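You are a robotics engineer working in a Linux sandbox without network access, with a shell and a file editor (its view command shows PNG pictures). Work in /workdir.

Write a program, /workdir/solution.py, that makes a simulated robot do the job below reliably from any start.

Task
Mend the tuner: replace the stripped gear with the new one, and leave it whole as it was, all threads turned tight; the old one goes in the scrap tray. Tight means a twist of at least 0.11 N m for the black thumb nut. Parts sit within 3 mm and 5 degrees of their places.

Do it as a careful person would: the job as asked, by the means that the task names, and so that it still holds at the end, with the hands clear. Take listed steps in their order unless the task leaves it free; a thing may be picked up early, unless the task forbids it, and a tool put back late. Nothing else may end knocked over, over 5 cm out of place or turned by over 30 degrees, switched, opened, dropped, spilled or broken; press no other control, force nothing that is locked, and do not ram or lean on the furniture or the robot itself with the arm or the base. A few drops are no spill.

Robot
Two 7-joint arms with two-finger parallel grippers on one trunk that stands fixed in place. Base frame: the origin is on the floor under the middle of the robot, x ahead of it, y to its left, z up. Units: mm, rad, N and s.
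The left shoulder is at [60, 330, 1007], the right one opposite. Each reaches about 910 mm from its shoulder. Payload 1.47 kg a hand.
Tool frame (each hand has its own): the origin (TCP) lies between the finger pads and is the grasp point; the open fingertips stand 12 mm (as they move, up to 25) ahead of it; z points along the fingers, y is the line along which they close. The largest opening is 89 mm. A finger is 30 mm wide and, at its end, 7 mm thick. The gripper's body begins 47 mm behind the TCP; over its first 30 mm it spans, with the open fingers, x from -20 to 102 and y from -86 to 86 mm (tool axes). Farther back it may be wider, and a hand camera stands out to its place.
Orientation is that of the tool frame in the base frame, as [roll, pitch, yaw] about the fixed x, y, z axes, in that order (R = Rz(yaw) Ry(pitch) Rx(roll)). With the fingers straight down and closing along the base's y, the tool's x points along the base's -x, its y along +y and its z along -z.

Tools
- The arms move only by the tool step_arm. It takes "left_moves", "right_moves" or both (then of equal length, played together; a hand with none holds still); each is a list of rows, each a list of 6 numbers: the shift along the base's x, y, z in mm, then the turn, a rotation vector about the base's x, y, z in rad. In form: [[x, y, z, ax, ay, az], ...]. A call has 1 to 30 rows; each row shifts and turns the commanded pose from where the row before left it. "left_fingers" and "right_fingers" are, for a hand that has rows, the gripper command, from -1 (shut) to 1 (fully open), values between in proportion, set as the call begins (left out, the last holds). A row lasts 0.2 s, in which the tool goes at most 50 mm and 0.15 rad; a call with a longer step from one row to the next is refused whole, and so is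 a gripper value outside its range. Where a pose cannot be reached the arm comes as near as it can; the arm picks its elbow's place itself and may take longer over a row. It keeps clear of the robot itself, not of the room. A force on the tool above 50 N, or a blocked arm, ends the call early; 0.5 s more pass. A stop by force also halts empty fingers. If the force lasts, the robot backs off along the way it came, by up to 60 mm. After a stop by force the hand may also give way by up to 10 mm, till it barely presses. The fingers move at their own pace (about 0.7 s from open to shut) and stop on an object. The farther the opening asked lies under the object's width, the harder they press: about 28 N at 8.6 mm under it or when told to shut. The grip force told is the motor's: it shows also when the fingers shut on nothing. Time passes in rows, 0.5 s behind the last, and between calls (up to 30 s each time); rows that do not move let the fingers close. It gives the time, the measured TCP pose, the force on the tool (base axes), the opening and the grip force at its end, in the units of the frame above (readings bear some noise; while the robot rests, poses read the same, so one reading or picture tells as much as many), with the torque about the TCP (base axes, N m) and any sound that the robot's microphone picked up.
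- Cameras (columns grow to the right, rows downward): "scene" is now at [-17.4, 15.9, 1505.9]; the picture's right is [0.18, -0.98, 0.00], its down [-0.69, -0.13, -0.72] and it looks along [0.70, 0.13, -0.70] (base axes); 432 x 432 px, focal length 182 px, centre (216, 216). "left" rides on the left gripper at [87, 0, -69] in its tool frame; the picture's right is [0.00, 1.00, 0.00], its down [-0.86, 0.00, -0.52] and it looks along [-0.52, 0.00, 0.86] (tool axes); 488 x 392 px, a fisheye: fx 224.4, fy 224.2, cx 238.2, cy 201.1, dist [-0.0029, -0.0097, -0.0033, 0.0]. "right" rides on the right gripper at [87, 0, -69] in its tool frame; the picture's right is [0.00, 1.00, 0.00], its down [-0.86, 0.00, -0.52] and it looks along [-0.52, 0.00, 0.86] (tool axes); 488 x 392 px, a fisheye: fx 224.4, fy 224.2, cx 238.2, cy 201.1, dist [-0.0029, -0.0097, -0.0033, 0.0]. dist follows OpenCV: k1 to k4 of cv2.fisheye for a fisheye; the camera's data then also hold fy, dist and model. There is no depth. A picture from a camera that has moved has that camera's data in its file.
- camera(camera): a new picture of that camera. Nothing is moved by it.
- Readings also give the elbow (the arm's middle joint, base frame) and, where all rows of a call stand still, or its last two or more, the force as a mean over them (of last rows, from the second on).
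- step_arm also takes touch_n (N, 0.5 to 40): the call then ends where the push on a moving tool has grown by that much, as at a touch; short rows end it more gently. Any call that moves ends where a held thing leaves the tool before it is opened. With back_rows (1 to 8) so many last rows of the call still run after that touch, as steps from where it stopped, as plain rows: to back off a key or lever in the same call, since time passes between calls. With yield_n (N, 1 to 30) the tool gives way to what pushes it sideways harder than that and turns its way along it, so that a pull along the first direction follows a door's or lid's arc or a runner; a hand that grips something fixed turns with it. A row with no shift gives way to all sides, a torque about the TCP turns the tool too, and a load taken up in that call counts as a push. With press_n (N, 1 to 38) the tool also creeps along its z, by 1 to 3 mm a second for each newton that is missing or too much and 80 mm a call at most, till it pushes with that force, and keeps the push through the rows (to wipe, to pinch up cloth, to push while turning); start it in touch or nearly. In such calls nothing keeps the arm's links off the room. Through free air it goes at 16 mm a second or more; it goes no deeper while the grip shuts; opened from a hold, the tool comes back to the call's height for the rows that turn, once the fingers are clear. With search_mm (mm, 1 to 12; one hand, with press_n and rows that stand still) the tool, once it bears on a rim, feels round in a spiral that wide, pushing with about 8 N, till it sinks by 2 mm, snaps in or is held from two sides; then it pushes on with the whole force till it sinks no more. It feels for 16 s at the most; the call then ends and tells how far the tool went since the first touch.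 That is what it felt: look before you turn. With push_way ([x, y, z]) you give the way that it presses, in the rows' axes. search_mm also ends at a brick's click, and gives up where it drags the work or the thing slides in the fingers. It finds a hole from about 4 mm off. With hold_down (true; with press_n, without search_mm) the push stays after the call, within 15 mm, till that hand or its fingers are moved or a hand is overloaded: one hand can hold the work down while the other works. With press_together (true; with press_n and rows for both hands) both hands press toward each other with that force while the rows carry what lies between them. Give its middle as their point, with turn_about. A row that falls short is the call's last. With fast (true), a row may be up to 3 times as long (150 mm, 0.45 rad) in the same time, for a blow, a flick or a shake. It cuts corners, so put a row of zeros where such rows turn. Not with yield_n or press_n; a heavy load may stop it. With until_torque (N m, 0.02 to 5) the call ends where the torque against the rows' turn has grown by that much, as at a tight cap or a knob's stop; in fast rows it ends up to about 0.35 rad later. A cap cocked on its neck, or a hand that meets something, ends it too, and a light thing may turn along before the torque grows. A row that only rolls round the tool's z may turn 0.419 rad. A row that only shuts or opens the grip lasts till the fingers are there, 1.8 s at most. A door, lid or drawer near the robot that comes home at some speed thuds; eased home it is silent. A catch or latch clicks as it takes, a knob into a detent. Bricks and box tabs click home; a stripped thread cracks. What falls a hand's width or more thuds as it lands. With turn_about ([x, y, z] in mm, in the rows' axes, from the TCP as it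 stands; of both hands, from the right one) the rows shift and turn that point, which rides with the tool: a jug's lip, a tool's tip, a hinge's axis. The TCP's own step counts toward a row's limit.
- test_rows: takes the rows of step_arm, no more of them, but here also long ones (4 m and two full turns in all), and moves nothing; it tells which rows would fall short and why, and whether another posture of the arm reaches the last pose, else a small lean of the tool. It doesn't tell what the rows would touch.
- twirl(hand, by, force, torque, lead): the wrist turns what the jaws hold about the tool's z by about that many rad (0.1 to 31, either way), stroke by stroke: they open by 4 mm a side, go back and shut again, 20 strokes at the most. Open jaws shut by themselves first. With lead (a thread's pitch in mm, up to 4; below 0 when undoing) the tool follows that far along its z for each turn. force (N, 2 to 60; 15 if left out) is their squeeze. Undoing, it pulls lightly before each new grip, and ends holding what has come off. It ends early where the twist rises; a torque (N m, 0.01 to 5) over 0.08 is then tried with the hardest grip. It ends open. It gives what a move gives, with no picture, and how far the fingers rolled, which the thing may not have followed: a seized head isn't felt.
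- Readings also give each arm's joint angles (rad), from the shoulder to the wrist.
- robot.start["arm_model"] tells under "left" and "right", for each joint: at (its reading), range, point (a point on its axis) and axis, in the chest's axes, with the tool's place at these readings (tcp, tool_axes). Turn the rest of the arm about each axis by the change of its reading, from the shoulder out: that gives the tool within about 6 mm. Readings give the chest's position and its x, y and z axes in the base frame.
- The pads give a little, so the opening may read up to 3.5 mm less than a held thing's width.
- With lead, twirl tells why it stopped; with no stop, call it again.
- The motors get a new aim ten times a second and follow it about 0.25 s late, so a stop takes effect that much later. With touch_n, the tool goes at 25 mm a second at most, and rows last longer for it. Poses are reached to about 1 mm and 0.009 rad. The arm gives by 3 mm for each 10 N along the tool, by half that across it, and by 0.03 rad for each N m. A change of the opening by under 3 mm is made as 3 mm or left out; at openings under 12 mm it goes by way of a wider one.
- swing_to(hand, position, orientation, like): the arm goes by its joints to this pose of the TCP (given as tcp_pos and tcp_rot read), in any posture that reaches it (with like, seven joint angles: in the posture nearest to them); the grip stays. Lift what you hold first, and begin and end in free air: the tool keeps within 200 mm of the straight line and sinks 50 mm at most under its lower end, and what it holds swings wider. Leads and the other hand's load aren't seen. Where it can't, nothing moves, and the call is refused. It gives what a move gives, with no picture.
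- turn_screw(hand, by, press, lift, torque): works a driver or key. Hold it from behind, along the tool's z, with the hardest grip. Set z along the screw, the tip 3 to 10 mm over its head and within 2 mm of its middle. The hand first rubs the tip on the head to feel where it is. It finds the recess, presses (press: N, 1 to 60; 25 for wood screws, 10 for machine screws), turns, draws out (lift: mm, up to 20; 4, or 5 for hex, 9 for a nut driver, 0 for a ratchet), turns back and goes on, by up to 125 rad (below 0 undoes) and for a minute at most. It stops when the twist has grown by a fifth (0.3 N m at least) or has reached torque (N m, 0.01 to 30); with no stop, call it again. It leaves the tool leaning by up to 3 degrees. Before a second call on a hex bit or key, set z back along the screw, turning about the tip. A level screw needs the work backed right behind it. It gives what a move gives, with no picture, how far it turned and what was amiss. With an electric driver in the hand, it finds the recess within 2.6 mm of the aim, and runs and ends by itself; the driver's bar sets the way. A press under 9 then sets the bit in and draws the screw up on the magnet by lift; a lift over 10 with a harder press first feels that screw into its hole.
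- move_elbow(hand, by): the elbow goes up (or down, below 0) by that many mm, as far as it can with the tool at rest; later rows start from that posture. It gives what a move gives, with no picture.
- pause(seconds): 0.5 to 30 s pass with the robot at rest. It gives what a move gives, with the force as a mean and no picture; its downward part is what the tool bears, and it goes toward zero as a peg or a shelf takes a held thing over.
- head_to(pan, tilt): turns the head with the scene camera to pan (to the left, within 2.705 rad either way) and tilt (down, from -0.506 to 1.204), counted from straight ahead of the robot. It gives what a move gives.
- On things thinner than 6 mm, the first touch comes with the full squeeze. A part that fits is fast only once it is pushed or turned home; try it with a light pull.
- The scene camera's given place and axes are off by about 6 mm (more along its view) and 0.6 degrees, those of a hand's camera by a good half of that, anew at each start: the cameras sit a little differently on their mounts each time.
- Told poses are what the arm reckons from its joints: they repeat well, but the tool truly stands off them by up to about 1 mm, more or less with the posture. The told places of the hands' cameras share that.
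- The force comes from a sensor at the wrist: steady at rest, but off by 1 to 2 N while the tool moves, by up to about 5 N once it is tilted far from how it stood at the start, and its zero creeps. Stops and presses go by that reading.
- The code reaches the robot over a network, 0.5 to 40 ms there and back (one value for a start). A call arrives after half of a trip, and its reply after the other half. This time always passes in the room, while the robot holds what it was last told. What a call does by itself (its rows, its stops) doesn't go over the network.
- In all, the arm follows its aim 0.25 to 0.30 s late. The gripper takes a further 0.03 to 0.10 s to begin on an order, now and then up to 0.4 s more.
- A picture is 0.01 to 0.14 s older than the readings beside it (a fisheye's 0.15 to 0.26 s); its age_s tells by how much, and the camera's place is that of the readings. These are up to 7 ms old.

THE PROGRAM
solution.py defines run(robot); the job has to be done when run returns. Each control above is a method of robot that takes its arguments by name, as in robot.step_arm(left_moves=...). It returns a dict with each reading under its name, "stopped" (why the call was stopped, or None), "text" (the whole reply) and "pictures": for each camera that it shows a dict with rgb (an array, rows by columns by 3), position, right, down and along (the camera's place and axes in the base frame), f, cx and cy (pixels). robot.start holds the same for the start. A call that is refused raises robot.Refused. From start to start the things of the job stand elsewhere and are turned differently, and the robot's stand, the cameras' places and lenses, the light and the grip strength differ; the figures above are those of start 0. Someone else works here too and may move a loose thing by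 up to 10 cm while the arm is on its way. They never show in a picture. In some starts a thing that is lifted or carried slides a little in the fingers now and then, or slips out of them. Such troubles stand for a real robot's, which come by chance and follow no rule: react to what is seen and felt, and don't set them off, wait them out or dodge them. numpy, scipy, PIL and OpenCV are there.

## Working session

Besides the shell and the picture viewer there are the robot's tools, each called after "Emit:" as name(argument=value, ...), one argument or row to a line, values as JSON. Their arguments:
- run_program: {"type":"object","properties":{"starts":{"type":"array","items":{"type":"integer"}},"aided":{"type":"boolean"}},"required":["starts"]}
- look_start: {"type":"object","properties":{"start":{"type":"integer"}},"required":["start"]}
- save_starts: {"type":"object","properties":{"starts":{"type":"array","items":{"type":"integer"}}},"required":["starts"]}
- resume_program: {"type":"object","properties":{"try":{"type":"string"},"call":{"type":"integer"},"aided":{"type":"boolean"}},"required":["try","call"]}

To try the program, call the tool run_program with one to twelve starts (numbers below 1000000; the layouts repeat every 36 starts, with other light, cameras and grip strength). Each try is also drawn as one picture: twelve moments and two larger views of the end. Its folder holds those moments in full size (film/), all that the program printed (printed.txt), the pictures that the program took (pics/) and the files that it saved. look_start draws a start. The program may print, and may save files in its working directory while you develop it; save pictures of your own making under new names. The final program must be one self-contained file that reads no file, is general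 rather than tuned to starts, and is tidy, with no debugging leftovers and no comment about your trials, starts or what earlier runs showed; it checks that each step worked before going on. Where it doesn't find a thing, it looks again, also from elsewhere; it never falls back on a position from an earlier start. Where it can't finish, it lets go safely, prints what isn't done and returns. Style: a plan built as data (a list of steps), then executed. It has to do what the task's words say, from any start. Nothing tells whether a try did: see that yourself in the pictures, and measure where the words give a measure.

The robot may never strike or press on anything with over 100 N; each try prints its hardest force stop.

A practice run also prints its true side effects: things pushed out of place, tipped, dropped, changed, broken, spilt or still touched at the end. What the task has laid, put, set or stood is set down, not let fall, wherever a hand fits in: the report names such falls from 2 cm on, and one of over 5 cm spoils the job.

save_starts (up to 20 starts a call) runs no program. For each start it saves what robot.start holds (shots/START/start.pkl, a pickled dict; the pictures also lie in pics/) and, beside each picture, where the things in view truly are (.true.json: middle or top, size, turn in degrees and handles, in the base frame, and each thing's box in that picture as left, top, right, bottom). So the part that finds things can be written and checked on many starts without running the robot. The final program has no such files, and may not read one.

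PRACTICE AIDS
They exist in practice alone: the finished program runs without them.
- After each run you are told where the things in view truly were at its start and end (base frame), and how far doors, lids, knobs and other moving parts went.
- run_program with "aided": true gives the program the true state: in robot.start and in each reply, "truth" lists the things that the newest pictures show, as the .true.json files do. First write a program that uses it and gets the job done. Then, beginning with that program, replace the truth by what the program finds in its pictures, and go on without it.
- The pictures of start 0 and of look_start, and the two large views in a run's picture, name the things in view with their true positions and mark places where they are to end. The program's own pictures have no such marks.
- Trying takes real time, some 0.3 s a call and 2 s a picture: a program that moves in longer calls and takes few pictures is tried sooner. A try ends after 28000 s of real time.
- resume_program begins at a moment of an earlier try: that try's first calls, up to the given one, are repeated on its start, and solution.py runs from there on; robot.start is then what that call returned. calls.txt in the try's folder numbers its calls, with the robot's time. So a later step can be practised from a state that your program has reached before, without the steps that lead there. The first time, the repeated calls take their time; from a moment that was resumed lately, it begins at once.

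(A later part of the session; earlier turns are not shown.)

```bash
cd /workdir && sed -n 110,559p p1_vision.py
```

```text
    for axis, step in enumerate(np.eye(values.ndim, dtype=int)):
        if 0 < index[axis] < values.shape[axis] - 1:
            a, b, c = (values[tuple(index + k * step)] for k in (-1, 0, 1))
            fine[axis] += 0.5 * (a - c) / min(a - 2 * b + c, -1e-9)
    return fine


def best_places(scores, points, least, spacing):
    """The points at which scores has a local maximum of least or more, the best first."""
    scores = blur(scores, 1)
    tops = (scores == ndimage.maximum_filter(scores, spacing)) & (scores >= least)
    return list(points[tops][np.argsort(-scores[tops])])


def climb(score, start, steps):
    """The values near start at which score is greatest, and that score."""
    start, steps = np.array(start, float), np.array(steps, float)
    simplex = np.vstack([np.zeros(len(start)), np.eye(len(start))])
    best = optimize.minimize(lambda x: -score(start + x * steps), simplex[0], method="Nelder-Mead",
                             options=dict(initial_simplex=simplex, xatol=0.05, fatol=1e-3))
    return start + best.x * steps, -best.fun


# ---------------------------------------------------------------- pictures

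class View:
    """One picture and its camera. The mount holds the camera's error: shift, turn and share of focal length."""

    def __init__(self, picture, mount=np.zeros(7), opening=WIDE):
        self.picture, self.opening = picture, opening
        self.rgb = np.asarray(picture["rgb"], np.float32)
        self.fisheye = picture.get("model") == "fisheye"
        self.middle = np.array([picture["cx"], picture["cy"]])
        self.told = Rot.from_matrix(np.array([picture[axis] for axis in ("right", "down", "along")]).T)
        self.set_mount(mount)
        colours = self.rgb[self.shows(np.indices(self.rgb.shape[1::-1]).T)]
        light = colours.sum(-1)
        low, high = np.percentile(light, [80, 95])
        self.white = np.median(colours[(light >= low) & (light <= high)], axis=0) + 1

    def set_mount(self, mount):
        self.position = np.array(self.picture["position"]) + self.told.apply(np.array(mount[:3]))
        self.axes = (self.told * Rot.from_rotvec(np.array(mount[3:6]))).as_matrix()
        self.focal = np.array([self.picture["f"], self.picture.get("fy", self.picture["f"])]) * (1 + mount[6])

    def bend(self, angle):
        return 1 + sum(k * angle ** (2 * i + 2) for i, k in enumerate(self.picture["dist"]))

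    def project(self, points):
        local = (points - self.position) @ self.axes
        if not self.fisheye:
            return self.middle + self.focal * local[..., :2] / np.maximum(local[..., 2:], 1e-3)
        off = np.linalg.norm(local[..., :2], axis=-1, keepdims=True) + 1e-9
        angle = np.minimum(np.arctan2(off, local[..., 2:]), 1.5)
        return self.middle + self.focal * angle * self.bend(angle) * local[..., :2] / off

    def on_level(self, pixels, z):
        """Where the rays through these pixels of a hand's camera meet the height z."""
        flat = (pixels - self.middle) / self.focal
        off = np.linalg.norm(flat, axis=-1, keepdims=True) + 1e-9
        angle = off
        for _ in range(4):
            angle = off / self.bend(angle)
        rays = np.concatenate([np.sin(angle) * flat / off, np.cos(angle)], -1) @ self.axes.T
        return self.position + rays * (z - self.position[2]) / rays[..., 2:]

    def shows(self, pixels):
        """Which pixels show the room, and not the lens's rim or the gripper."""
        inside = ((pixels > 1) & (pixels < np.array(self.rgb.shape[1::-1]) - 2)).all(-1)
        if self.fisheye:
            across, down = np.moveaxis((pixels - self.middle) / self.focal, -1, 0)
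            past_pads = abs(across) - self.opening / 270
            fingers = (down > 0.05) & (past_pads > -0.07) & (past_pads < 0.12 + 1.3 * down)
            inside &= (np.hypot(across, down) < 1.0) & (down < 0.52) & ~fingers
        return inside

    def shades(self, points):
        """Red, green and blue at a grid of points, as shares of the bench's, and where they are seen."""
        pixels = self.project(points).astype(np.float32)
        colour = cv2.remap(self.rgb, pixels, None, cv2.INTER_CUBIC, borderMode=cv2.BORDER_REPLICATE)
        return np.moveaxis(np.clip(colour, 0, 255) / self.white, -1, 0), self.shows(pixels)

    def bare(self, points):
        """Where the bare bench is seen, lit or in shadow."""
        rgb, seen = self.shades(points)
        red, green, blue = (blur(channel, 1) for channel in rgb)
        return seen & (green > 0.35) & (red < 1.25 * green) & (red > 0.85 * green) & (blue > 0.7 * green)


def find_bench_height(views, centre, heights):
    """The height at which the views, laid flat, look most alike."""
    scores = np.zeros(len(heights))
    for k, z in enumerate(heights):
        laid = [view.shades(lattice(level(centre, z), 320, 4)) for view in views]
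        laid = [(blur(np.minimum(rgb[2], 1), 0.7) - blur(np.minimum(rgb[2], 1), 4), seen) for rgb, seen in laid]
        for (a, seen_a), (b, seen_b) in itertools.combinations(laid, 2):
            both = seen_a & seen_b
            scores[k] += (a * b)[both].sum() / np.sqrt(((a * a)[both].sum() + 10) * ((b * b)[both].sum() + 10))
    return np.interp(peak(scores)[0], np.arange(len(heights)), heights)


def grain_matches(views, centre, reach, pitch=0.7, half=15):
    """Pairs of pixels that show the same bit of the bench's grain: view, view, pixel, pixel."""
    points = lattice(centre, 220, pitch)
    grains, masks = [], []
    for view in views:
        (_, green, blue), _ = view.shades(points)
        grain = np.log(green + blue + 0.1)
        grains.append(blur(grain, 1) - blur(grain, 4))
        steep = apart(points, view.position) < 1.3 * (view.position[2] - centre[2])
        masks.append(ndimage.minimum_filter(ndimage.median_filter(view.bare(points), 5) & steep, 2 * half + 7))
    span = half + int(reach / pitch)
    found = []
    for i, j in itertools.combinations(range(len(views)), 2):
        for r, c in itertools.product(range(span, len(points) - span, half + 5), repeat=2):
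            if masks[i][r, c] and masks[j][r, c]:
                score = cv2.matchTemplate(grains[j][r - span:r + span + 1, c - span:c + span + 1],
                                          grains[i][r - half:r + half + 1, c - half:c + half + 1], cv2.TM_CCOEFF_NORMED)
                if score.max() > 0.55:
                    shift = np.append(peak(score) - (span - half), 0) * pitch
                    found.append((i, j, *views[i].project(points[r, c]), *views[j].project(points[r, c] + shift)))
    return np.array(found).reshape(-1, 6)


def calibrate(views, centre, mount, reaches):
    """The mount with which all views agree on the grain of a bench at centre's height."""
    unit = np.array([1, 1, 1, 0.01, 0.01, 0.01, 0.01])
    leeway = np.r_[30, 30, 30, 3, 3, 3, 1, np.ones(3 * len(views))]

    def misfit(x):
        ends = np.zeros((2, len(found), 3))
        for k, view in enumerate(views):
            view.set_mount(x[:7] * unit)
            view.position += x[7 + 3 * k:10 + 3 * k]
            for side in range(2):
                rows = found[:, side] == k
                ends[side, rows] = view.on_level(found[rows, 2 + 2 * side:4 + 2 * side], centre[2])
        return (ends[0] - ends[1])[:, :2]

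    def weighted(x):
        return np.r_[(misfit(x) * weights[:, None]).ravel(), 0.5 * x / leeway]

    for reach in reaches:
        for view in views:
            view.set_mount(mount)
        found = grain_matches(views, centre, reach)
        require(len(found) >= 60, "the bench shows too little grain to calibrate the camera")
        x = np.r_[mount / unit, np.zeros(3 * len(views))]
        weights = np.ones(len(found))
        for scale in (reach / 4, reach / 8, 0.6, 0.4):
            error = np.linalg.norm(misfit(x), axis=1)
            weights = 1 / (1 + (error / max(scale, np.percentile(error, 30))) ** 2)
            x = optimize.least_squares(weighted, x).x
        require(np.median(np.linalg.norm(misfit(x), axis=1)) < 0.6, "the views disagree on the bench's grain")
        mount = x[:7] * unit
    for view in views:
        view.set_mount(mount)
    return mount


# ---------------------------------------------------------------- the tuner and the tray

def tuner_guesses(views, centre, half=380, pitch=2.5):
    """Places that show a dark middle on a bright plate on a brown block, the likeliest first."""
    total = 0
    for view in views:
        (top_red, _, _), _ = view.shades(lattice(centre + NUT_SEAT * UP, half, pitch))
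        (red, green, blue), seen = view.shades(lattice(centre + PLATE_TOP * UP, half, pitch))
        brown = ramp(red / (blue + 0.05), 1.15, 1.5) * ramp(red, 0.15, 0.3) * ramp(green / (blue + 0.05), 0.9, 1.1)
        dark = ring_mean(ramp(top_red, 0.75, 0.45), 0, 9, pitch)
        bright = ring_mean(ramp(blue, 0.45, 0.8) * (1 - brown), 14, 24, pitch)
        alone = ring_mean(view.bare(lattice(centre + 20 * UP, half, pitch)), 70, 90, pitch)
        total = total + dark * bright * alone * ring_mean(brown * seen, 29, 37, pitch) ** 2
    return best_places(total, lattice(centre, half, pitch), 0.005, 31)


def off_plate(a, b):
    """Distance outside the plate's edge; a runs from the stud toward the worm, b along the worm."""
    a, b = abs(a - 3.5) - 20, abs(b) - 20
    return np.hypot(np.maximum(a, 0), np.maximum(b, 0)) + np.minimum(np.maximum(a, b), 0) - 4


def whole_tuner(a, b):
    worm = (abs(a - 20) < 5) & (abs(b) < 11)
    shaft = (abs(a - 20) < 2.5) & (b < -12)
    return ((off_plate(a, b) < 0) & (np.hypot(a, b) > 14) & ~worm) | shaft


def plate_edge(a, b):
    off = off_plate(a, b)
    return -off * np.exp(-off ** 2 / 2) * ((a < 11) | ((a > 25.5) & (abs(b) < 12)))


def match_pattern(view, stud, pattern, reach, yaws, pitch, size=32):
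    """Stud and yaw at which a light-and-dark pattern at the plate's height fits best, and how well."""
    (_, _, blue), _ = view.shades(lattice(stud + PLATE_TOP * UP, size + reach, pitch))
    offsets = lattice(np.zeros(3), size, pitch)
    scores = np.array([cv2.matchTemplate(blue.astype(np.float32), blur(pattern(*along_across(offsets, 0, yaw)), 0.7),
                                         cv2.TM_CCOEFF_NORMED) for yaw in yaws])
    turn, *shift = peak(scores)
    place = stud + np.append(np.array(shift) - (scores.shape[1] - 1) / 2, 0) * pitch
    return place, np.interp(turn, np.arange(len(yaws)), yaws), scores.max()


def match_tuner(view, guess):
    return match_pattern(view, guess, whole_tuner, 60, np.arange(-PI, PI, PI / 36), 1.0)


def match_plate(view, stud, yaw):
    return match_pattern(view, stud, plate_edge, 7, yaw + np.linspace(-0.12, 0.12, 17), 0.25)


def tuner_heights(a, b):
    """How high the tuner and its block stand over the bench, without gear and nut."""
    boxes = [(0, 0, 57, 42, 9.0), (0, 0, 38, 41, PLATE_TOP), (20, 0, 7, 26, NUT_SEAT), (20, -38, 4, 16, NUT_SEAT),
             (20, -63, 20, 18, NUT_SEAT), (0, 0, 4, 4, STUD_TOP)]
    return np.max([top * ((abs(a - a0) < da) & (abs(b - b0) < db)) for a0, b0, da, db, top in boxes], axis=0)


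def tray_red(red, green, blue):
    return (red > 0.15) * ramp(red / (green + 0.03), 1.7, 2.1) * ramp(green / (blue + 0.02), 1.35, 1.15)


def tray_inset(points, tray):
    return (TRAY_SIZE / 2 - abs(np.stack(along_across(points, *tray), -1))).min(-1)


def find_tray(views, centre, half=380, pitch=2.0):
    """The red tray's middle and the heading of its short side, or None."""
    points = lattice(centre + (TRAY_RIM - 4) * UP, half, pitch)
    votes, counts = 0, 0.3
    for view in views:
        rgb, seen = view.shades(points)
        votes += seen * tray_red(*rgb)
        counts += seen
    red = ndimage.binary_closing(votes / counts > 0.3, iterations=3)
    trays = []
    for outline in cv2.findContours(red.astype(np.uint8), cv2.RETR_EXTERNAL, cv2.CHAIN_APPROX_SIMPLE)[0]:
        corners = cv2.boxPoints(cv2.minAreaRect(outline))[:, ::-1] * pitch
        sides = sorted((corners[1] - corners[0], corners[2] - corners[1]), key=np.linalg.norm)
        misfit = abs(np.linalg.norm(sides, axis=1) - TRAY_SIZE).sum()
        if misfit < 30 and cv2.contourArea(outline) * pitch ** 2 > 0.6 * TRAY_SIZE.prod():
            trays.append((misfit, level(points[0, 0, :2] + corners.mean(0), centre[2]), np.arctan2(*sides[0][::-1])))
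    return min(trays, key=lambda tray: tray[0])[1:] if trays else None


def tray_is_at(view, tray):
    """Whether a view that may show only some of the tray has it where it was."""
    points = lattice(tray[0] + (TRAY_RIM - 4) * UP, 170, 2.0)
    rgb, seen = view.shades(points)
    red, inside = seen & (tray_red(*rgb) > 0.3), seen & (tray_inset(points, tray) > 0)
    return (red & inside).sum() > 0.65 * (red | inside).sum()


def drill_base(views, centre, pitch=5.0):
    """Points of the bench that the drill's green base covers; its table hangs over them."""
    points = lattice(centre + 20 * UP, 400, pitch)
    votes = 0
    for view in views:
        (red, green, blue), seen = view.shades(points)
        votes += seen & (green > 1.25 * red) & (green > 0.12) & (green > 0.9 * blue)
    return points[ndimage.binary_opening(votes > 0, iterations=2)] - 20 * UP


# ---------------------------------------------------------------- the loose parts

def black(red, green, blue):
    return ramp(red, 0.5, 0.35) * ramp(red - blue, 0.12, 0.06) * ramp(green - red, 0.08, 0.04)


def dark_brown(red, green, blue):
    return ramp(red, 0.68, 0.55) * ramp(red / (blue + 0.03), 1.2, 1.5) * ramp(green / (red + 0.02), 0.4, 0.5) \
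        * ramp(green / (red + 0.02), 0.85, 0.75)


def brass(red, green, blue):
    return ramp(green / (blue + 0.03), 1.25, 1.7) * ramp(green / (red + 0.02), 0.62, 0.75) * ramp(red / (green + 0.02), 0.85, 0.95)


@dataclass(frozen=True)
class Part:
    name: str
    width: float
    height: float
    colour: callable
    toothed: bool = False

    def slices(self, swell):
        """The part's outline at nine heights, about its middle."""
        turn = np.linspace(0, 2 * PI, 6 * TEETH, endpoint=False)
        gaps = ramp(np.cos(TEETH * (turn + HOLE_TO_TEETH)), -0.6, 0.6)
        radius = self.width / 2 + swell - self.toothed * TOOTH_DEPTH * gaps
        heights = np.linspace(0, self.height - self.toothed * HUB_HEIGHT, 9) - self.height / 2
        return np.stack(np.broadcast_arrays(radius * np.cos(turn), radius * np.sin(turn), heights[:, None]), -1)

    def mouth(self):
        """The corners of the square hole in a gear's top."""
        return np.array([[(1, 1, 1), (-1, 1, 1), (-1, -1, 1), (1, -1, 1)]]) * [HOLE, HOLE, self.height] / 2

    def spins(self):
        """Turns about its axis in which the part looks different, in steps of a sixth of a tooth."""
        return np.arange(6 * TEETH // 4 if self.toothed else 1) * 2 * PI / TEETH / 6

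    def under(self, tilt):
        """How far the part reaches under its middle."""
        return self.width / 2 * abs(np.sin(tilt)) + self.height / 2 * abs(np.cos(tilt))


NUT = Part("thumb nut", 18.0, 8.0, black)
OLD_GEAR = Part("stripped gear", 28.0, 10.0, dark_brown, True)
NEW_GEAR = Part("new gear", 28.0, 10.0, brass, True)


@dataclass
class Pose:
    """How a part lies: flat with a side of its hole toward yaw, or with its axis tilted toward yaw."""
    middle: np.ndarray
    yaw: float
    tilt: float
    fit: float


class Outline:
    """Tells how well a part's outline explains the edges in one view."""

    def __init__(self, view, part, near):
        self.view, self.part = view, part
        half = int((part.width / 2 + 16) * view.focal[0] / np.linalg.norm(near - view.position)) + 4
        middle = view.project(near).round()
        self.size, self.corner = 2 * half + 1, middle - half
        self.colour = cv2.getRectSubPix(view.rgb, (self.size, self.size), tuple(middle))
        self.mean = blur(self.colour, 2)
        self.spread = (blur(self.colour ** 2, 2) - self.mean ** 2).sum(-1) + 60
        self.likeness = part.colour(*np.moveaxis(self.colour / view.white, -1, 0))

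    def cover(self, shapes, middle, turn):
        canvas = np.zeros((4 * self.size, 4 * self.size), np.uint8)
        pixels = (self.view.project(shapes @ turn.as_matrix().T + middle) - self.corner) * 4 + 1.5
        for outline in (pixels * 16).round().astype(np.int32):
            cv2.fillPoly(canvas, [outline], 255, shift=4)
        return blur(cv2.resize(canvas, (self.size, self.size), interpolation=cv2.INTER_AREA), 0.7) / 255

    def explains(self, cover):
        mean = blur(cover, 2)
        spread = blur(cover ** 2, 2) - mean ** 2
        joint = blur(self.colour * cover[..., None], 2) - self.mean * mean[..., None]
        return ((joint ** 2).sum(-1) / self.spread).sum() / (spread.sum() + 1)

    def score(self, middle, turn, swell=-0.2):
        features = [self.part.slices(np.clip(swell, -0.8, 0.5))]
        facing = turn.apply(UP) @ (self.view.position - middle) / np.linalg.norm(self.view.position - middle)
        if self.part.toothed and abs(facing) > 0.5:
            features.append(self.part.mouth() * np.sign(facing))
        return np.mean([self.explains(self.cover(shapes, middle, turn)) for shapes in features])

    def overlap(self, middle, turn):
        cover = self.cover(self.part.slices(0), middle, turn)
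        return 2 * (cover * self.likeness).sum() / (cover.sum() + self.likeness.sum() + 1)


def part_guesses(view, part, centre, half=300, pitch=1.5):
    """Places at centre's height that show a spot of the part's colour and size, the likeliest first."""
    points = lattice(centre, half, pitch)
    rgb, seen = view.shades(points)
    likeness = part.colour(*rgb)
    radius = part.width / 2
    score = ring_mean(likeness * seen, 0, radius - 1, pitch) - ring_mean(likeness, radius + 5, radius + 11, pitch)
    if part is NEW_GEAR:    # glare can wash its colour out
        light = rgb[0] + rgb[1]
        dark_middle = 1 - ring_mean(light, 0, 3, pitch) / (ring_mean(light, 7, 11, pitch) + 0.1)
        score = np.maximum(score, dark_middle * ring_mean(seen * ramp(light, 1.5, 1.8), 7, 11, pitch) ** 4)
    on_bench = ring_mean(view.bare(points), 20, 80, pitch) > 0.25
    return best_places(score * on_bench * (apart(points, centre) < half - 25), points, 0.3, 15)


def fit_flat(views, part, near):
    """The pose of a part that lies flat with its middle at near's height."""
    outlines = [Outline(view, part, near) for view in views]

    def score(x):
        return np.mean([outline.score(level(x, near[2]), posed(x[2]), x[3]) for outline in outlines])

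    x = max(((*point[:2], 0, -0.2) for point in lattice(near, 4.5, 1.5).reshape(-1, 3)), key=score)
    x = max(((*point[:2], spin, -0.2) for point in lattice(level(x, 0), 1, 1).reshape(-1, 3) for spin in part.spins()), key=score)
    x, fit = climb(score, x, (0.7, 0.7, 0.04, -0.3))
    return Pose(level(x, near[2]), x[2], 0.0, fit)


def fit_level(views, part, starts):
    """The pose of a part that lies level at any height, from the best of these middles and spins."""
    outlines = [Outline(view, part, np.mean(starts, axis=0)[:3]) for view in views]

    def score(x):
        return np.mean([outline.score(x[:3], posed(x[3]), x[4]) for outline in outlines])

    x, fit = climb(score, max(((*start, -0.2) for start in starts), key=score), (0.5, 0.5, 2, 0.03, -0.3))
    return Pose(x[:3], x[3], 0.0, fit)


def fit_tilted(views, part, near):
    """The pose of a part that may lie in any way."""
    outlines = [Outline(view, part, near) for view in views]

    def score(x):
        return np.mean([outline.score(x[:3], posed(x[3], x[4]) * posed(x[5])) for outline in outlines])

    def overlap(x):
        return np.mean([outline.overlap(x[:3], posed(x[3], x[4])) for outline in outlines])

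    turns = [(yaw, tilt) for tilt in (0.5, 1.0, PI / 2) for yaw in np.arange(12) * PI / 6]
    starts = sorted(((*near, *turn) for turn in turns), key=overlap)[-3:]
    fits = []
    for start in starts:
        x, _ = climb(overlap, start, (2, 2, 3, 0.3, 0.3))
        x = max(((*x, spin) for spin in part.spins()), key=score)
        fits.append(climb(score, x, (0.7, 0.7, 1, 0.1, 0.1, 0.04)))
    x, fit = max(fits, key=lambda found: found[1])
    return Pose(x[:3], x[3], wrap(x[4], PI), fit)


def find_part(views, part, guess):
    """The pose of the part that the first view shows at guess, on the bench or above it."""
    pixel = views[0].project(guess)
    ray = np.array([views[0].on_level(pixel, guess[2] + rise) for rise in np.arange(0, 62, 2.0)])
    disc = lattice(np.zeros(3), part.width / 2 + 3, 1.5)
    weight = np.where(apart(disc, np.zeros(3)) < part.width / 2, 1, -0.5)
    near = max(ray, key=lambda point: sum((part.colour(*view.shades(point + disc)[0]) * weight).sum() for view in views))
    if near[2] < guess[2] + 7:
        pose = fit_flat(views, part, guess)
    else:
        pose = fit_flat(views, part, near)
    raised = fit_level(views, part, [(*pose.middle, pose.yaw)])
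    if abs(raised.middle[2] - guess[2]) > 2.5:
        pose = raised
    if pose.fit < 0.6:
        tilted = fit_tilted(views, part, near)
        if tilted.fit > pose.fit + 0.05 and abs(tilted.tilt) > 0.15:
            return tilted
    return pose


def hub_contrast(view, middle):
    """How plainly the top of a level gear shows the rim of its hub, on the side toward the camera."""
    toward = np.arctan2(*(view.position - middle)[1::-1])
    radii = np.arange(6, 12, 0.2)
    turn, radius = np.meshgrid(toward + np.linspace(-1.3, 1.3, 53), radii, indexing="ij")
    rgb, _ = view.shades(middle + np.stack(np.broadcast_arrays(radius * np.cos(turn), radius * np.sin(turn), NEW_GEAR.height / 2), -1))
    light = np.log(rgb.sum(0) + 0.05)
    rings = ndimage.gaussian_filter(light, (3, 1)) - ndimage.gaussian_filter(light, (3, 4))
    return np.sqrt(np.mean(rings[:, abs(radii - HUB_RADIUS) < 0.9] ** 2))
```

```bash
cd /workdir && for s in 22 27 30; do echo "=== $s"; python dig.py runs/030_start$s "==== screw the thumb" | cut -c1-200 | tail -22; done; ls runs/030_start27
```

```text
=== 22
 742.7 choose_grip thumb nut [429.5 -53.67 864.7 ] yaw -0.8 fit 0.89] (v102, v103) -> (-2.21, 0.00, 0.00, True)
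 746.8 fit_flat (v104) thumb nut -> [429.58 -53.34 864.7 ] yaw -1.5 fit 0.82]
 749.9 #472 v105 take tcp [429.7 -53.8 886.1] yaw -2.2 open 18.1 q [ 0.0 0.5 -0.0] HELD [-0. 0.3 22.1 ] tilt 180 twist 3.1
 749.9 fit_flat (v105) thumb nut -> [430.26 -53.28 864.7 ] yaw -0.8 fit 0.69]
 749.9 seen_in_hand v105 21.40 -> ([ 0.73 0.12 21.4 ], 0.00)
 753.8 #475 v106 lower_onto_stud tcp [564.1 -42.7 950.4] yaw -2.3 open 18.1 q [ 0.1 0.4 -0.2] HELD [-0.2 0.1 22.4 ] tilt 180 twist 2.9 {nut: ([564, -43, 928], -42, 180)}
 753.8 fit_flat (v106) thumb nut -> [564.51 -42.19 929. ] yaw 0.7 fit 0.59]
 753.8 seen_in_hand v106 21.40 -> ([ 0.69 -0.06 21.4 ], -0.00)
 757.8 #477 STOP the force on the tool ([564.4, -42.3, 940.8], [0.1, 0.5, -0.6], [-0.01, -0.12, 0.02])
 757.8 lower_onto_stud 52.0 2 -> 54.7
 768.9 #484 ==== screw the thumb nut on tight
 773.5 #486 v107 measure_tuner tcp [507.9 -98. 949.8] yaw -2.3 open 11.9 q [-0.0 0.5 -0.0] {new: ([565, -43, 905], -136, 0), nut: ([565, -43, 914], 149, 180)}
 773.5 match_plate -> ([564.03 -42.45 860.7 ], -2.35, 0.36)
 777.8 #488 STOP the force on the tool ([567.1, -38.9, 943.3], [0.1, 0.0, 0.3], [0.01, 0.0, 0.02])
 779.0 feel_top -> 58.6
 786.2 #495 STOP the torque grew by the amount asked; the commanded pose is now the measured one ([563.6, -41.2, 937.1], [-1.0, 1.1, -0.1], [0.01, -0.02, 0.07])
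   twists from 3.44 .10 .16
 793.2 #501 v108 measure_tuner tcp [506.9 -98.9 951.1] yaw -2.3 open 29.7 q [ 0.0 0.4 -0.0] {new: ([566, -42, 905], -139, 0), nut: ([565, -42, 914], 146, 180), tuner: ([542, -30, 893], -136, 0)}
 793.2 match_plate -> ([564.88 -42.42 860.7 ], -2.38, 0.36)
 797.5 #503 STOP the force on the tool ([568.5, -39.5, 943.3], [-0.5, 0.2, 0.4], [-0.05, -0.05, 0.02])
 798.7 feel_top -> 58.6
 798.7 #504 ==== take the hands away
=== 27
 681.0 #410 ==== screw the thumb nut on tight
 684.0 #412 v92 look_down_at tcp [517.8 23.4 950.9] yaw 2.7 open 88.8 q [-0.0 0.6 -0.2] {new: ([495, 28, 905], -44, 0)}
 685.4 find_part (v92, v93) thumb nut -> [562.98 -37.71 864.5 ] yaw -0.3 fit 0.88]
 685.4 choose_grip thumb nut [562.98 -37.71 864.5 ] yaw -0.3 fit 0.88] (v92, v93) -> (4.08, 0.00, 0.00, True)
 690.3 fit_flat (v94) thumb nut -> [563.48 -37.39 864.5 ] yaw -4.0 fit 0.88]
 693.3 #420 v95 take tcp [563.5 -37.4 886.3] yaw 4.0 open 17.7 q [ 0.3 0.4 -0.2] HELD [-0.7 -0.0 22.3 ] tilt 180 twist -22.9
 693.3 fit_flat (v95) thumb nut -> [563.87 -37.66 864.5 ] yaw -5.1 fit 0.68]
 693.3 seen_in_hand v95 21.80 -> ([ 0.06 0.49 21.8 ], -0.00)
 697.1 #423 v96 lower_onto_stud tcp [494.3 28.3 950.5] yaw 3.9 open 17.7 q [ 0.1 0.5 -0.1] HELD [-0.3 0.0 22.5 ] tilt 180 twist -22.9 {nut: ([494, 28, 928], -68, 180)}
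 697.1 fit_flat (v96) thumb nut -> [494.92 28.73 928.7 ] yaw -1.3 fit 0.60]
 697.1 seen_in_hand v96 21.80 -> ([ 0.78 0.21 21.8 ], 0.00)
 701.0 #425 STOP the force on the tool ([495.0, 28.1, 941.9], [-0.9, 0.2, 0.1], [0.11, -0.15, 0.0])
 701.0 lower_onto_stud 52.0 2 -> 55.6
 762.4 #457 STOP the torque grew by the amount asked; the commanded pose is now the measured one ([494.4, 28.0, 936.5], [-0.6, -0.3, 0.2], [0.07, -0.11, 0.12])
   twists from 3.11 .18
 771.6 #462 v97 measure_tuner tcp [437.4 -28.2 950.8] yaw 3.9 open 29.7 q [ 0.2 0.5 -0.1] {new: ([495, 28, 905], -49, 0), nut: ([495, 28, 914], 56, 180), tuner: ([471, 41, 893], -136, 0)}
 771.6 match_plate -> ([494.66 27.94 860.5 ], -2.39, 0.36)
 775.5 #464 STOP the force on the tool ([498.1, 30.6, 942.9], [-0.8, -0.1, 0.6], [0.02, -0.09, -0.01])
 776.7 feel_top -> 58.4
 776.7 #465 ==== take the hands away
=== 30
 718.6 #425 ==== screw the thumb nut on tight
 721.8 #427 v96 look_down_at tcp [ 596.5 -113.2 949.6] yaw -3.7 open 88.8 q [ 0.4 -0.0 0.0] {tuner: ([577, -65, 893], -136, 0)}
 723.1 find_part (v96, v97) thumb nut -> [ 672.71 -118.9 863.5 ] yaw 1.1 fit 0.83]
 723.1 choose_grip thumb nut [ 672.71 -118.9 863.5 ] yaw 1.1 fit 0.83] (v96, v97) -> (-2.49, 0.00, 0.00, True)
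 727.7 fit_flat (v98) thumb nut -> [ 673.07 -118.77 863.5 ] yaw -3.1 fit 0.87]
 730.6 #435 v99 take tcp [ 673.1 -118.3 884.9] yaw -2.4 open 18.1 q [ 0.2 0.1 -0.1] HELD [-0.3 1.8 20.9 ] tilt 180 twist -6.1
 730.6 fit_flat (v99) thumb nut -> [ 672.99 -118.54 863.5 ] yaw 0.1 fit 0.70]
 730.6 seen_in_hand v99 21.40 -> ([-0.28 0.09 21.4 ], -0.00)
 734.2 #438 v100 lower_onto_stud tcp [597.9 -76.8 949.5] yaw -2.3 open 18.1 q [ 0.2 0.2 -0.1] HELD [-0. 1.6 20.5 ] tilt 180 twist -6.1 {nut: ([599, -78, 929], -52, 180)}
 734.2 fit_flat (v100) thumb nut -> [597.85 -77.16 928.1 ] yaw 0.9 fit 0.57]
 734.2 seen_in_hand v100 21.40 -> ([-0.25 0.26 21.4 ], -0.00)
 738.1 #440 STOP the force on the tool ([599.1, -76.4, 940.4], [1.0, 0.3, 0.2], [0.05, -0.01, -0.02])
 738.1 lower_onto_stud 52.0 2 -> 55.5
 808.5 #477 STOP the torque grew by the amount asked; the commanded pose is now the measured on ([598.6, -76.6, 936.6], [0.6, 0.3, -0.2], [0.05, -0.01, -0.02])
   twists from 3.06 .05 .10 .10 .10 .10 .10 .08 .07 .06 .08 .09 .11 .12 .13 .16
 824.5 #496 v101 measure_tuner tcp [ 540.5 -132.8 949.8] yaw -2.3 open 29.5 q [ 0.1 0.2 -0.0] {new: ([601, -78, 905], 131, 0), nut: ([601, -78, 914], 26, 180)}
 824.5 match_plate -> ([599.18 -77.31 859.5 ], -2.38, 0.37)
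 828.9 #498 STOP the force on the tool ([603.3, -74.1, 942.1], [0.0, -0.2, 0.3], [0.03, 0.04, -0.02])
 830.0 feel_top -> 58.6
 830.0 #499 ==== take the hands away
calls.txt
film
film.png
log.txt
pics
printed.txt
solution.py
state041.pk
state105.pk
state287.pk
state300.pk
state312.pk
state384.pk
state410.pk
v001.pkl
v002.pkl
v003.pkl
v004.pkl
v005.pkl
v006.pkl
v007.pkl
v008.pkl
v009.pkl
v010.pkl
v011.pkl
v012.pkl
v013.pkl
v014.pkl
v015.pkl
v016.pkl
v017.pkl
v018.pkl
v019.pkl
v020.pkl
v021.pkl
v022.pkl
v023.pkl
v024.pkl
v025.pkl
v026.pkl
v027.pkl
v028.pkl
v029.pkl
v030.pkl
v031.pkl
v032.pkl
v033.pkl
v034.pkl
v035.pkl
v036.pkl
v037.pkl
v038.pkl
v039.pkl
v040.pkl
v041.pkl
v042.pkl
v043.pkl
v044.pkl
v045.pkl
v046.pkl
v047.pkl
v048.pkl
v049.pkl
v050.pkl
v051.pkl
v052.pkl
v053.pkl
v054.pkl
v055.pkl
v056.pkl
v057.pkl
v058.pkl
v059.pkl
v060.pkl
v061.pkl
v062.pkl
v063.pkl
v064.pkl
v065.pkl
v066.pkl
v067.pkl
v068.pkl
v069.pkl
v070.pkl
v071.pkl
v072.pkl
v073.pkl
v074.pkl
v075.pkl
v076.pkl
v077.pkl
v078.pkl
v079.pkl
v080.pkl
v081.pkl
v082.pkl
v083.pkl
v084.pkl
v085.pkl
v086.pkl
v087.pkl
v088.pkl
v089.pkl
v090.pkl
v091.pkl
v092.pkl
v093.pkl
v094.pkl
v095.pkl
v096.pkl
v097.pkl
```

```bash
cd /workdir && for s in 13 35; do echo "=== $s"; python dig.py runs/030_start$s "==== screw the thumb" | cut -c1-200 | grep -v "fit_flat\|find_part\|choose_grip" | head -40; done; grep -n "grip_nut" runs/030_start22/log.txt | tail -4;  grep -n "grip_nut" runs/030_start27/log.txt | tail -8; grep TROUBLE runs/030_start22/log.txt
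```

```text
=== 13
 878.9 #544 ==== screw the thumb nut on tight
 887.2 TROUBLE the thumb nut has moved @ start_nut/fetch/pick_up/take
 889.9 #553 ==== screw the thumb nut on tight
 905.3 #567 v126 take tcp [447. -59.6 886. ] yaw 4.0 open 17.9 q [ 0.0 0.8 -0.4 ] HELD [-0.2 0.1 22. ] tilt 180 twist 28.6 {nut: ([447, -60, 864], 172, 180)}
 905.3 seen_in_hand v126 21.50 -> ([ 0.12 0.88 21.5 ], -0.00)
 909.0 #570 v127 lower_onto_stud tcp [493.6 27.5 950.2] yaw 3.9 open 17.9 q [-0.1 0.8 -0.2] HELD [ 0.7 -0.1 22.2 ] tilt 180 twist 29.3 {nut: ([494, 28, 928], 165, 180)}
 909.0 seen_in_hand v127 21.50 -> ([ 0.95 1.14 21.5 ], -0.00)
 913.8 lower_onto_stud 52.0 2 -> None
 923.3 #577 STOP the force on the tool ([418.5, -47.9, 886.1], [0.5, 0.4, 0.7], [-0.1, 0.07, 0.01])
 948.0 #593 STOP the force on the tool ([437.6, -42.7, 888.8], [-0.1, 0.8, 1.8], [-0.08, -0.06, 0.03])
 952.7 #597 v131 look_down_at tcp [ 373.6 -109.3 951. ] yaw 3.5 open 88.9 q [ 0.2 0.8 -0.2] {new: ([494, 28, 905], -44, 0), nut: ([419, -42, 869], 105, 90)}
 973.3 #608 STOP the force on the tool ([427.5, -46.2, 886.8], [0.5, 0.4, 0.7], [-0.1, 0.06, -0.01])
 976.2 TROUBLE the nut's thread did not catch, so it was turned over @ start_nut
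 977.2 #611 ==== screw the thumb nut on tight
 978.8 #613 v133 look_down_at tcp [ 373.3 -109.5 950.6] yaw 3.5 open 88.4 q [ 0.1 0.9 -0.3] {nut: ([422, -48, 864], 121, 0)}
 986.9 #621 v136 take tcp [423.3 -47.9 886.9] yaw 4.0 open 17.7 q [ 0.0 0.8 -0.3] HELD [-0.1 -0.0 22.9 ] tilt 0 twist -22.2 {nut: ([423, -48, 864], 122, 0)}
 986.9 seen_in_hand v136 22.40 -> ([-0.26 0.92 22.4 ], -0.00)
 990.6 #624 v137 lower_onto_stud tcp [494.1 28.8 950.2] yaw 3.9 open 17.7 q [-0.2 0.9 -0.2] HELD [-0.6 0.5 22.2 ] tilt 0 twist -22.4 {nut: ([494, 28, 928], 113, 0)}
 990.6 seen_in_hand v137 22.40 -> ([-0.16 1.08 22.4 ], -0.00)
 994.7 #626 STOP the force on the tool ([494.5, 28.1, 941.6], [1.0, 0.3, 0.4], [-0.09, 0.07, 0.02])
 994.7 lower_onto_stud 52.0 2 -> 54.7
1081.5 #664 STOP the torque grew by the amount asked; the commanded pose is now the measured one ([495.2, 27.8, 937.0], [0.0, 0.9, 0.4], [-0.05, 0.05, -0.01])
   twists from 0.12 .05 .06 .06 .08 .09 .10 .11 .13 .11 .11 .10 .10 .08 .06 .06 .09 .11 .11 .16
1101.7 #687 v138 measure_tuner tcp [439.6 -29. 951.1] yaw 3.9 open 28.9 q [-0.0 0.9 -0.2] {new: ([495, 28, 905], -47, 0), nut: ([495, 28, 914], 118, 0), tuner: ([471, 41, 893], -136, 0)}
1101.7 match_plate -> ([495.89 26.49 860.5 ], -2.38, 0.36)
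1105.7 #689 STOP the force on the tool ([499.6, 29.4, 943.5], [0.4, 0.4, 1.2], [-0.05, 0.07, 0.0])
1106.8 feel_top -> 59.0
1106.8 #690 ==== take the hands away
=== 35
 682.1 #385 ==== screw the thumb nut on tight
 692.7 #395 v87 take tcp [448.9 18.8 886.4] yaw 4.0 open 18.0 q [ 0.2 0.4 -0.1 ] HELD [ 0.2 -0.0 22.4 ] tilt 180 twist 4.6 {nut: ([449, 19, 864], -122, 180)}
 692.7 seen_in_hand v87 21.60 -> ([-0.08 -0.63 21.6 ], -0.00)
 696.4 #398 v88 lower_onto_stud tcp [564.4 27.8 950.9] yaw 3.9 open 18.0 q [ 0.2 0.4 -0.1] HELD [ 0.5 0.2 21.9 ] tilt 180 twist 4.2 {nut: ([565, 28, 929], -131, 180)}
 696.4 seen_in_hand v88 21.60 -> ([ 0.16 0.04 21.6 ], -0.00)
 701.2 lower_onto_stud 52.0 2 -> None
 710.4 #405 STOP the force on the tool ([488.9, -48.4, 886.4], [-0.4, -0.5, 0.6], [0.05, -0.07, 0.01])
 740.9 #421 STOP the force on the tool ([506.0, -42.1, 889.2], [-0.5, -0.5, 0.5], [0.08, -0.03, -0.03])
 748.5 #425 v92 look_down_at tcp [533.9 13.1 949.9] yaw 1.4 open 88.4 q [-0.3 1.2 -0.6] {nut: ([491, -52, 869], -70, 90)}
 771.6 #436 STOP the force on the tool ([496.5, -44.5, 887.0], [-0.3, -0.7, 0.4], [0.1, -0.07, 0.02])
 774.5 TROUBLE the nut's thread did not catch, so it was turned over @ start_nut
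 782.8 #442 ==== screw the thumb nut on tight
 785.4 #444 v94 look_down_at tcp [438.7 11.1 951.1] yaw 1.7 open 88.7 q [ 0.3 0.4 -0.0] {nut: ([491, -46, 864], -23, 0)}
 796.1 #452 v97 take tcp [491.8 -46.4 886.4] yaw 3.8 open 18.0 q [ 0.6 0.1 -0.0] HELD [-0.3 -0.8 22.4 ] tilt 0 twist 29.0
 796.1 seen_in_hand v97 21.60 -> ([-1.13 -0.13 21.6 ], 0.00)
 799.7 #455 v98 lower_onto_stud tcp [565.4 28.4 950.5] yaw 3.9 open 18.0 q [ 0.4 0.0 -0.0] HELD [ 0.0 -0.6 22.5 ] tilt 0 twist 29.3 {nut: ([565, 29, 928], -16, 0)}
 799.7 seen_in_hand v98 21.60 -> ([-0.15 -0.27 21.61], 0.00)
 803.8 #457 STOP the force on the tool ([565.2, 27.7, 941.6], [-0.7, -0.3, 0.0], [0.08, -0.11, 0.02])
 803.8 lower_onto_stud 52.0 2 -> 55.2
 891.8 #495 STOP the torque grew by the amount asked; the commanded pose is now the measured one ([564.9, 28.4, 938.3], [0.5, 0.1, -0.1], [0.14, -0.14, -0.02])
   twists from 0.14 .03 .03 .06 .06 .06 .09 .10 .10 .13 .13 .17
 905.4 #510 v99 measure_tuner tcp [507.9 -29.4 950.8] yaw 3.9 open 29.6 q [ 0.6 0.0 -0.0] {new: ([565, 29, 905], 133, 0), nut: ([565, 29, 914], -19, 0), tuner: ([541, 41, 893], -136, 0)}
 905.4 match_plate -> ([564.38 27.69 860.8 ], -2.38, 0.38)
 909.5 #512 STOP the force on the tool ([567.8, 30.6, 943.3], [-0.8, -0.6, 0.4], [0.12, -0.07, -0.01])
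 910.6 feel_top -> 58.5
 910.6 #513 ==== take the hands away
57: 164.3 #85 grip_nut undone 32.5 tcp [564.9 -42.9 938.8] open 18.1 grasp 20.5 F [ 0.1 -0.3  0. ] unloaded [-0.12  0.  ]
58: 170.2 #90 grip_nut undone 34.0 tcp [564.8 -42.1 940.1] open 18.1 grasp 20.6 F [ 0.4 -0.5  0.2] unloaded [-0.01  0.  ]
529: 766.7 TROUBLE the fingers missed the nut on the stud @ tighten_nut/turn_nut/regrip_nut/_gn2/grip_nut
536: 783.7 #493 grip_nut undone 4.7 tcp [563.8 -42.1 937. ] open 17.6 grasp 21.0 F [ 0.4  0.2 -0.3] unloaded [-0.25  0.01]
57: 159.6 #86 grip_nut undone 31.3 tcp [494.2  27.9 940.9] open 18.0 grasp 28.1 F [-0.9  0.6  0.2] unloaded [0.12 0.  ]
58: 166.6 #91 grip_nut undone 34.0 tcp [494.9  27.9 940.8] open 18.0 grasp 28.3 F [-0.3  0.2  0.4] unloaded [ 0.21 -0.  ]
437: 709.8 #430 grip_nut undone 33.7 tcp [494.3  27.3 940.4] open 17.7 grasp 28.3 F [-1.2  0.  -0.1] unloaded [ 0.06 -0.01]
438: 719.3 #435 grip_nut undone 28.5 tcp [494.2  27.1 938.5] open 18.0 grasp 27.7 F [-0.5  0.4 -0.1] unloaded [ 0.13 -0.  ]
439: 728.7 #440 grip_nut undone 23.3 tcp [494.   27.7 938.3] open 17.1 grasp 28.5 F [-0.9 -0.4  0.3] unloaded [ 0.21 -0.  ]
440: 738.5 #445 grip_nut undone 18.1 tcp [495.   27.4 937.4] open 18.0 grasp 28.3 F [-1.1 -0.6  0.2] unloaded [ 0.31 -0.01]
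441: 747.8 #450 grip_nut undone 12.9 tcp [494.6  27.5 937.1] open 18.0 grasp 27.8 F [-0.8  0.1  0.1] unloaded [ 0.2 -0. ]
442: 757.2 #455 grip_nut undone 7.7 tcp [494.1  27.5 936.4] open 18.0 grasp 27.5 F [-0.9 -0.3 -0.2] unloaded [ 0.25 -0.01]
 235.8 TROUBLE the new gear has moved @ f/fetch/pick_up/take
 448.1 TROUBLE SABOTAGE not flipped yet @ f
 531.1 TROUBLE SABOTAGE not flipped yet @ f
 699.5 TROUBLE the new gear lay upside down, so it was turned over @ check_hub_is_up
 766.7 TROUBLE the fingers missed the nut on the stud @ tighten_nut/turn_nut/regrip_nut/_gn2/grip_nut
```

```bash
cd /workdir && cat x1.py; ls runs/030_start22/*.pk runs/030_start30/*.pk runs/030_start35/*.pk; sed -n 470,480p runs/030_start22/calls.txt | cut -c1-200; python dig.py runs/030_start18 "==== SABOTAGE nut" | cut -c1-220 | head -50
```

```text
import glob
def _auto(robot):
    for p in glob.glob("/workdir/runs/025_*/state*.pk"):
        l = open(p.rsplit("/", 1)[0] + "/calls.txt").read().split("\n")[int(p[-6:-3]) - 1].split()
        if abs(float(l[1]) - robot.start["clock"]) < 0.11: print(p); return p
def run(robot):
    r = _Robot(robot); job = _restore(r, _auto(robot))
    for part in (NEW_GEAR, NUT, NEW_GEAR, NUT):
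      for _ in range(3):
        if attempt(job, "turn " + part.name, (lambda j: j.fetch(part), Job.turn_over)): break
        else:
            attempt(job, "recover", (Job.recover,))
    attempt(job, "see", (lambda j: j.find(NUT), lambda j: j.find(NEW_GEAR)))
runs/030_start22/state039.pk
runs/030_start22/state104.pk
runs/030_start22/state384.pk
runs/030_start22/state436.pk
runs/030_start22/state462.pk
runs/030_start22/state484.pk
runs/030_start30/state040.pk
runs/030_start30/state106.pk
runs/030_start30/state339.pk
runs/030_start30/state391.pk
runs/030_start30/state425.pk
runs/030_start35/state041.pk
runs/030_start35/state106.pk
runs/030_start35/state256.pk
runs/030_start35/state305.pk
runs/030_start35/state360.pk
runs/030_start35/state385.pk
runs/030_start35/state442.pk
470 748.9 s step_arm
471 749.9 s step_arm
472 749.9 s camera
473 752.0 s step_arm
474 753.8 s step_arm
475 753.8 s camera
476 755.9 s step_arm
477 757.8 s step_arm
478 760.0 s step_arm
479 761.0 s step_arm
480 764.6 s step_arm
 375.3 #226 ==== SABOTAGE nut
 380.8 find_part (v45, v44) thumb nut -> [605.6 108.18 864.2 ] yaw 2.0 fit 0.90]
 383.9 find_part (v46, v47) thumb nut -> [605.83 108.34 864.2 ] yaw 0.3 fit 0.88]
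 383.9 choose_grip thumb nut [605.83 108.34 864.2 ] yaw 0.3 fit 0.88] (v46, v47) -> (3.78, 0.00, 0.00, True)
 387.5 #237 v48 take tcp [605.1 108.5 907.8] yaw 3.7 open 31.6 q [ 0.4 -0.0 0.0] {nut: ([571, 56, 864], -15, 0)}
 387.5 fit_flat (v48) thumb nut -> [607.65 110.01 864.2 ] yaw 1.5 fit 0.29]
 387.5 TROUBLE the thumb nut has moved @ f/fetch/pick_up/take
 390.1 #239 ==== SABOTAGE nut
 396.5 find_part (v52, v51) thumb nut -> [566.41 58.05 868.88] yaw 144.9 tilt -1.38 fit 0.47]
 400.2 find_part (v53, v54) thumb nut -> [567.79 55.72 861.41] yaw 149.1 tilt -1.52 fit 0.46]
 400.2 choose_grip thumb nut [567.79 55.72 861.41] yaw 149.1 tilt -1.52 fit 0.46] (v53, v54) -> (2.60, 0.00, 9.00, False)
 406.9 SHORT [560.0 60.3 904.9] got [563.1 62.4 925.3] yaw 2.6 -> 2.6 got 2.6 lean 0.0 got 0.0 [ 0.3 0.3 0.1 1.7 -0.0 1.0 0.0] [ 199.1 271.8 1264. ]
 406.9 TROUBLE the hand did not get where it was sent @ f/fetch/pick_up/take/go
 410.2 SHORT [563.1 62.4 950.8] got [560. 60.2 930.1] yaw 2.6 -> 2.6 got 2.6 lean 0.0 got 0.0 [ 0.3 0.3 0.2 1.6 -0.0 1.1 -0.0] [ 201. 273.1 1262.9]
 410.2 TROUBLE the hand did not get where it was sent @ recover/rise/go
 410.2 #255 ==== SABOTAGE nut
 415.3 #258 v55 look_down_at tcp [505.3 12. 950.3] yaw 4.3 open 88.7 q [ 0.5 0.0 -0.0] {tuner: ([612, 41, 893], -135, 0)}
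 416.9 find_part (v55, v56) thumb nut -> [566.7 57.12 865.61] yaw 325.4 tilt 1.38 fit 0.47]
 420.6 find_part (v58, v57) thumb nut -> [568.12 55.91 862.52] yaw 147.6 tilt -1.37 fit 0.47]
 420.6 choose_grip thumb nut [568.12 55.91 862.52] yaw 147.6 tilt -1.37 fit 0.47] (v57, v58) -> (2.58, 0.00, 9.00, False)
 427.1 SHORT [560.5 60.7 906.1] got [563.7 65.3 922.1] yaw 2.5 -> 2.5 got 2.5 lean 0.0 got 0.0 [ 0.3 0.3 0.1 1.7 -0.1 1.0 0. ] [ 200.9 272. 1263. ]
 427.1 TROUBLE the hand did not get where it was sent @ f/fetch/pick_up/take/go
 432.4 SHORT [563.7 65.3 950.5] got [559.8 60.8 934.9] yaw 2.5 -> 2.5 got 2.5 lean 0.0 got 0.0 [ 0.3 0.3 0.2 1.6 -0.0 1.1 -0.0] [ 200.9 274. 1263. ]
 432.4 TROUBLE the hand did not get where it was sent @ recover/rise/go
 432.4 #268 ==== SABOTAGE nut
 437.6 #271 v59 look_down_at tcp [505.5 12. 949.4] yaw 4.3 open 88.3 q [ 0.5 0.0 -0.0] {tuner: ([612, 41, 893], -136, 0)}
 439.2 find_part (v59, v60) thumb nut -> [568.81 54.1 854.44] yaw 146.9 tilt 1.57 fit 0.49]
 442.8 find_part (v62, v61) thumb nut -> [566.47 57.12 867.37] yaw 332.8 tilt 1.40 fit 0.47]
 442.8 choose_grip thumb nut [566.47 57.12 867.37] yaw 332.8 tilt 1.40 fit 0.47] (v61, v62) -> (2.67, 0.00, 9.00, False)
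 448.9 SHORT [558.4 61.2 910.9] got [561.4 64.1 926.3] yaw 2.6 -> 2.6 got 2.6 lean 0.0 got 0.0 [ 0.3 0.3 0.1 1.7 -0.1 1.0 0.0] [ 199. 272. 1263.9]
 448.9 TROUBLE the hand did not get where it was sent @ f/fetch/pick_up/take/go
 452.3 SHORT [561.4 64.1 950.5] got [557.7 61.7 935. ] yaw 2.6 -> 2.6 got 2.6 lean 0.0 got 0.0 [ 0.3 0.3 0.2 1.6 -0.0 1.1 0.0] [ 198. 274.1 1264.9]
 452.3 TROUBLE the hand did not get where it was sent @ recover/rise/go
 452.3 #281 ==== SABOTAGE nut
 457.2 #284 v63 look_down_at tcp [505.3 11.5 950.2] yaw 4.3 open 88.7 q [ 0.5 0.0 -0.0] {tuner: ([611, 40, 893], -134, 0)}
 458.7 find_part (v63, v64) thumb nut -> [567.7 56.87 863.52] yaw 323.5 tilt 1.38 fit 0.46]
 462.4 find_part (v66, v65) thumb nut -> [572.4 50.94 834.29] yaw 326.3 tilt 1.05 fit 0.49]
 462.4 choose_grip thumb nut [572.4 50.94 834.29] yaw 326.3 tilt 1.05 fit 0.49] (v65, v66) -> (2.55, 0.00, 0.00, False)
 469.2 SHORT [572.4 50.9 878.0] got [574.2 50.1 885.3] yaw 2.5 -> 2.5 got 2.5 lean 0.0 got 0.0 [ 0.3 0.4 0.2 1.6 -0.1 1.0 -0.0] [ 225. 264.1 1246.1]
 469.2 TROUBLE the hand did not get where it was sent @ f/fetch/pick_up/take/go
 477.7 SHORT [574.2 50.1 950.3] got [572.6 50.4 943.4] yaw 2.5 -> 2.5 got 2.5 lean 0.0 got 0.0 [ 0.3 0.4 0.2 1.5 -0.1 1.1 -0.0] [ 211. 268. 1255.9]
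 477.7 TROUBLE the hand did not get where it was sent @ recover/rise/go
 477.7 #294 ==== SABOTAGE nut
 482.6 #297 v67 look_down_at tcp [583.5 -25.3 950.3] yaw 4.3 open 88.7 q [ 0.6 -0.0 0.0] {tuner: ([612, 41, 893], -136, 0)}
 484.2 find_part (v68, v67) thumb nut -> [565.61 56.66 861.34] yaw 155.4 tilt -1.43 fit 0.45]
 487.7 find_part (v69, v70) thumb nut -> [566.66 56.52 864.37] yaw 152.4 tilt -1.38 fit 0.46]
 487.7 choose_grip thumb nut [566.66 56.52 864.37] yaw 152.4 tilt -1.38 fit 0.46] (v69, v70) -> (2.66, 0.00, 9.00, False)
 493.1 #305 STOP the force on the tool passed its limit at 50 N (the readings are from after the ([558.3, 61.0, 927.7], [-0.2, 0.4, 2.8], [-0.05, 0.0, -0.01])
 493.1 #305 TEXT stops so far: 1, the hardest at 50 N
 493.1 TROUBLE the hand did not get where it was sent @ f/fetch/pick_up/take/go
```

```bash
cd /workdir && cat mont.py; python - <<'E'
import pickle, numpy as np
from PIL import Image
ims=[]
for n in (49,50,53,54,55,56):
    d=pickle.load(open(f'runs/030_start18/v{n:03d}.pkl','rb'))
    ims.append(np.asarray(d['pic']['rgb']))
    print(n,d['who'],d['pos'],d['stud'],d['yaw'])
print(d['known'])
m=np.vstack([np.hstack(ims[:3]),np.hstack(ims[3:])])
Image.fromarray(m).save('v/a.png')
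E
```

```text
import sys, cv2, numpy as np
def mont(ims, cols, out, scale=1.0, labels=None):
    ims=[cv2.resize(i,None,fx=scale,fy=scale,interpolation=cv2.INTER_CUBIC if scale>1 else cv2.INTER_AREA) for i in ims]
    h=max(i.shape[0] for i in ims); w=max(i.shape[1] for i in ims)
    rows=(len(ims)+cols-1)//cols
    M=np.zeros((rows*h,cols*w,3),np.uint8)
    for k,i in enumerate(ims):
        if i.ndim==2: i=np.dstack([i]*3)
        r,c=divmod(k,cols); M[r*h:r*h+i.shape[0],c*w:c*w+i.shape[1]]=i
        if labels: cv2.putText(M,str(labels[k]),(c*w+3,r*h+14),0,0.5,(0,255,0),1)
    cv2.imwrite(out,M)
if __name__=='__main__':
    out=sys.argv[1]; cols=int(sys.argv[2]); sc=float(sys.argv[3]); fs=sys.argv[4:]
    mont([cv2.imread(f) for f in fs],cols,out,sc,[f.split('/')[-1][:-4] for f in fs])
49 look_down_at/_look2 [549.1  57.4 950.5] [635.23881467  27.42717572 860.2       ] -2.3398501622053973
50 look_down_at/_look2 [625.4  34.8 949.7] [635.23881467  27.42717572 860.2       ] -2.3398501622053973
53 look_down_at/_look2 [504.7  13.7 950.1] [635.23881467  27.42717572 860.2       ] -2.3398501622053973
54 look_down_at/_look2 [578.  -17.3 950. ] [635.23881467  27.42717572 860.2       ] -2.3398501622053973
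55 look_down_at/_look2 [505.3  12.  950.3] [635.23881467  27.42717572 860.2       ] -2.3398501622053973
56 look_down_at/_look2 [579.6 -19.4 950.7] [635.23881467  27.42717572 860.2       ] -2.3398501622053973
{'new': {'name': 'new gear', 'centre': [570.0, -45.0, 865.0], 'size': [28.0, 28.0, 10.0], 'yaw': -145.0, 'tilt': 180, 'foot_top_z': [860.0, 870.0]}, 'nut': {'name': 'black thumb nut', 'centre': [571.0, 56.0, 864.0], 'size': [18.0, 18.0, 8.0], 'yaw': -15.0, 'tilt': 0, 'foot_top_z': [860.0, 868.0]}, 'old': {'name': 'stripped gear', 'centre': [719.0, 138.0, 869.0], 'size': [28.0, 28.0, 10.0], 'yaw': 164.0, 'tilt': 0, 'foot_top_z': [864.0, 874.0]}, 'tray': {'name': 'scrap tray inside', 'top': [719.0, 139.0, 864.0], 'size': [80.0, 110.0], 'yaw': -138.0}, 'tuner': {'name': 'open gear tuner', 'centre': [612.0, 41.0, 893.0], 'size': [57.0, 99.0, 47.0], 'yaw': -135.0, 'tilt': 0, 'foot_top_z': [870.0, 917.0]}}
```

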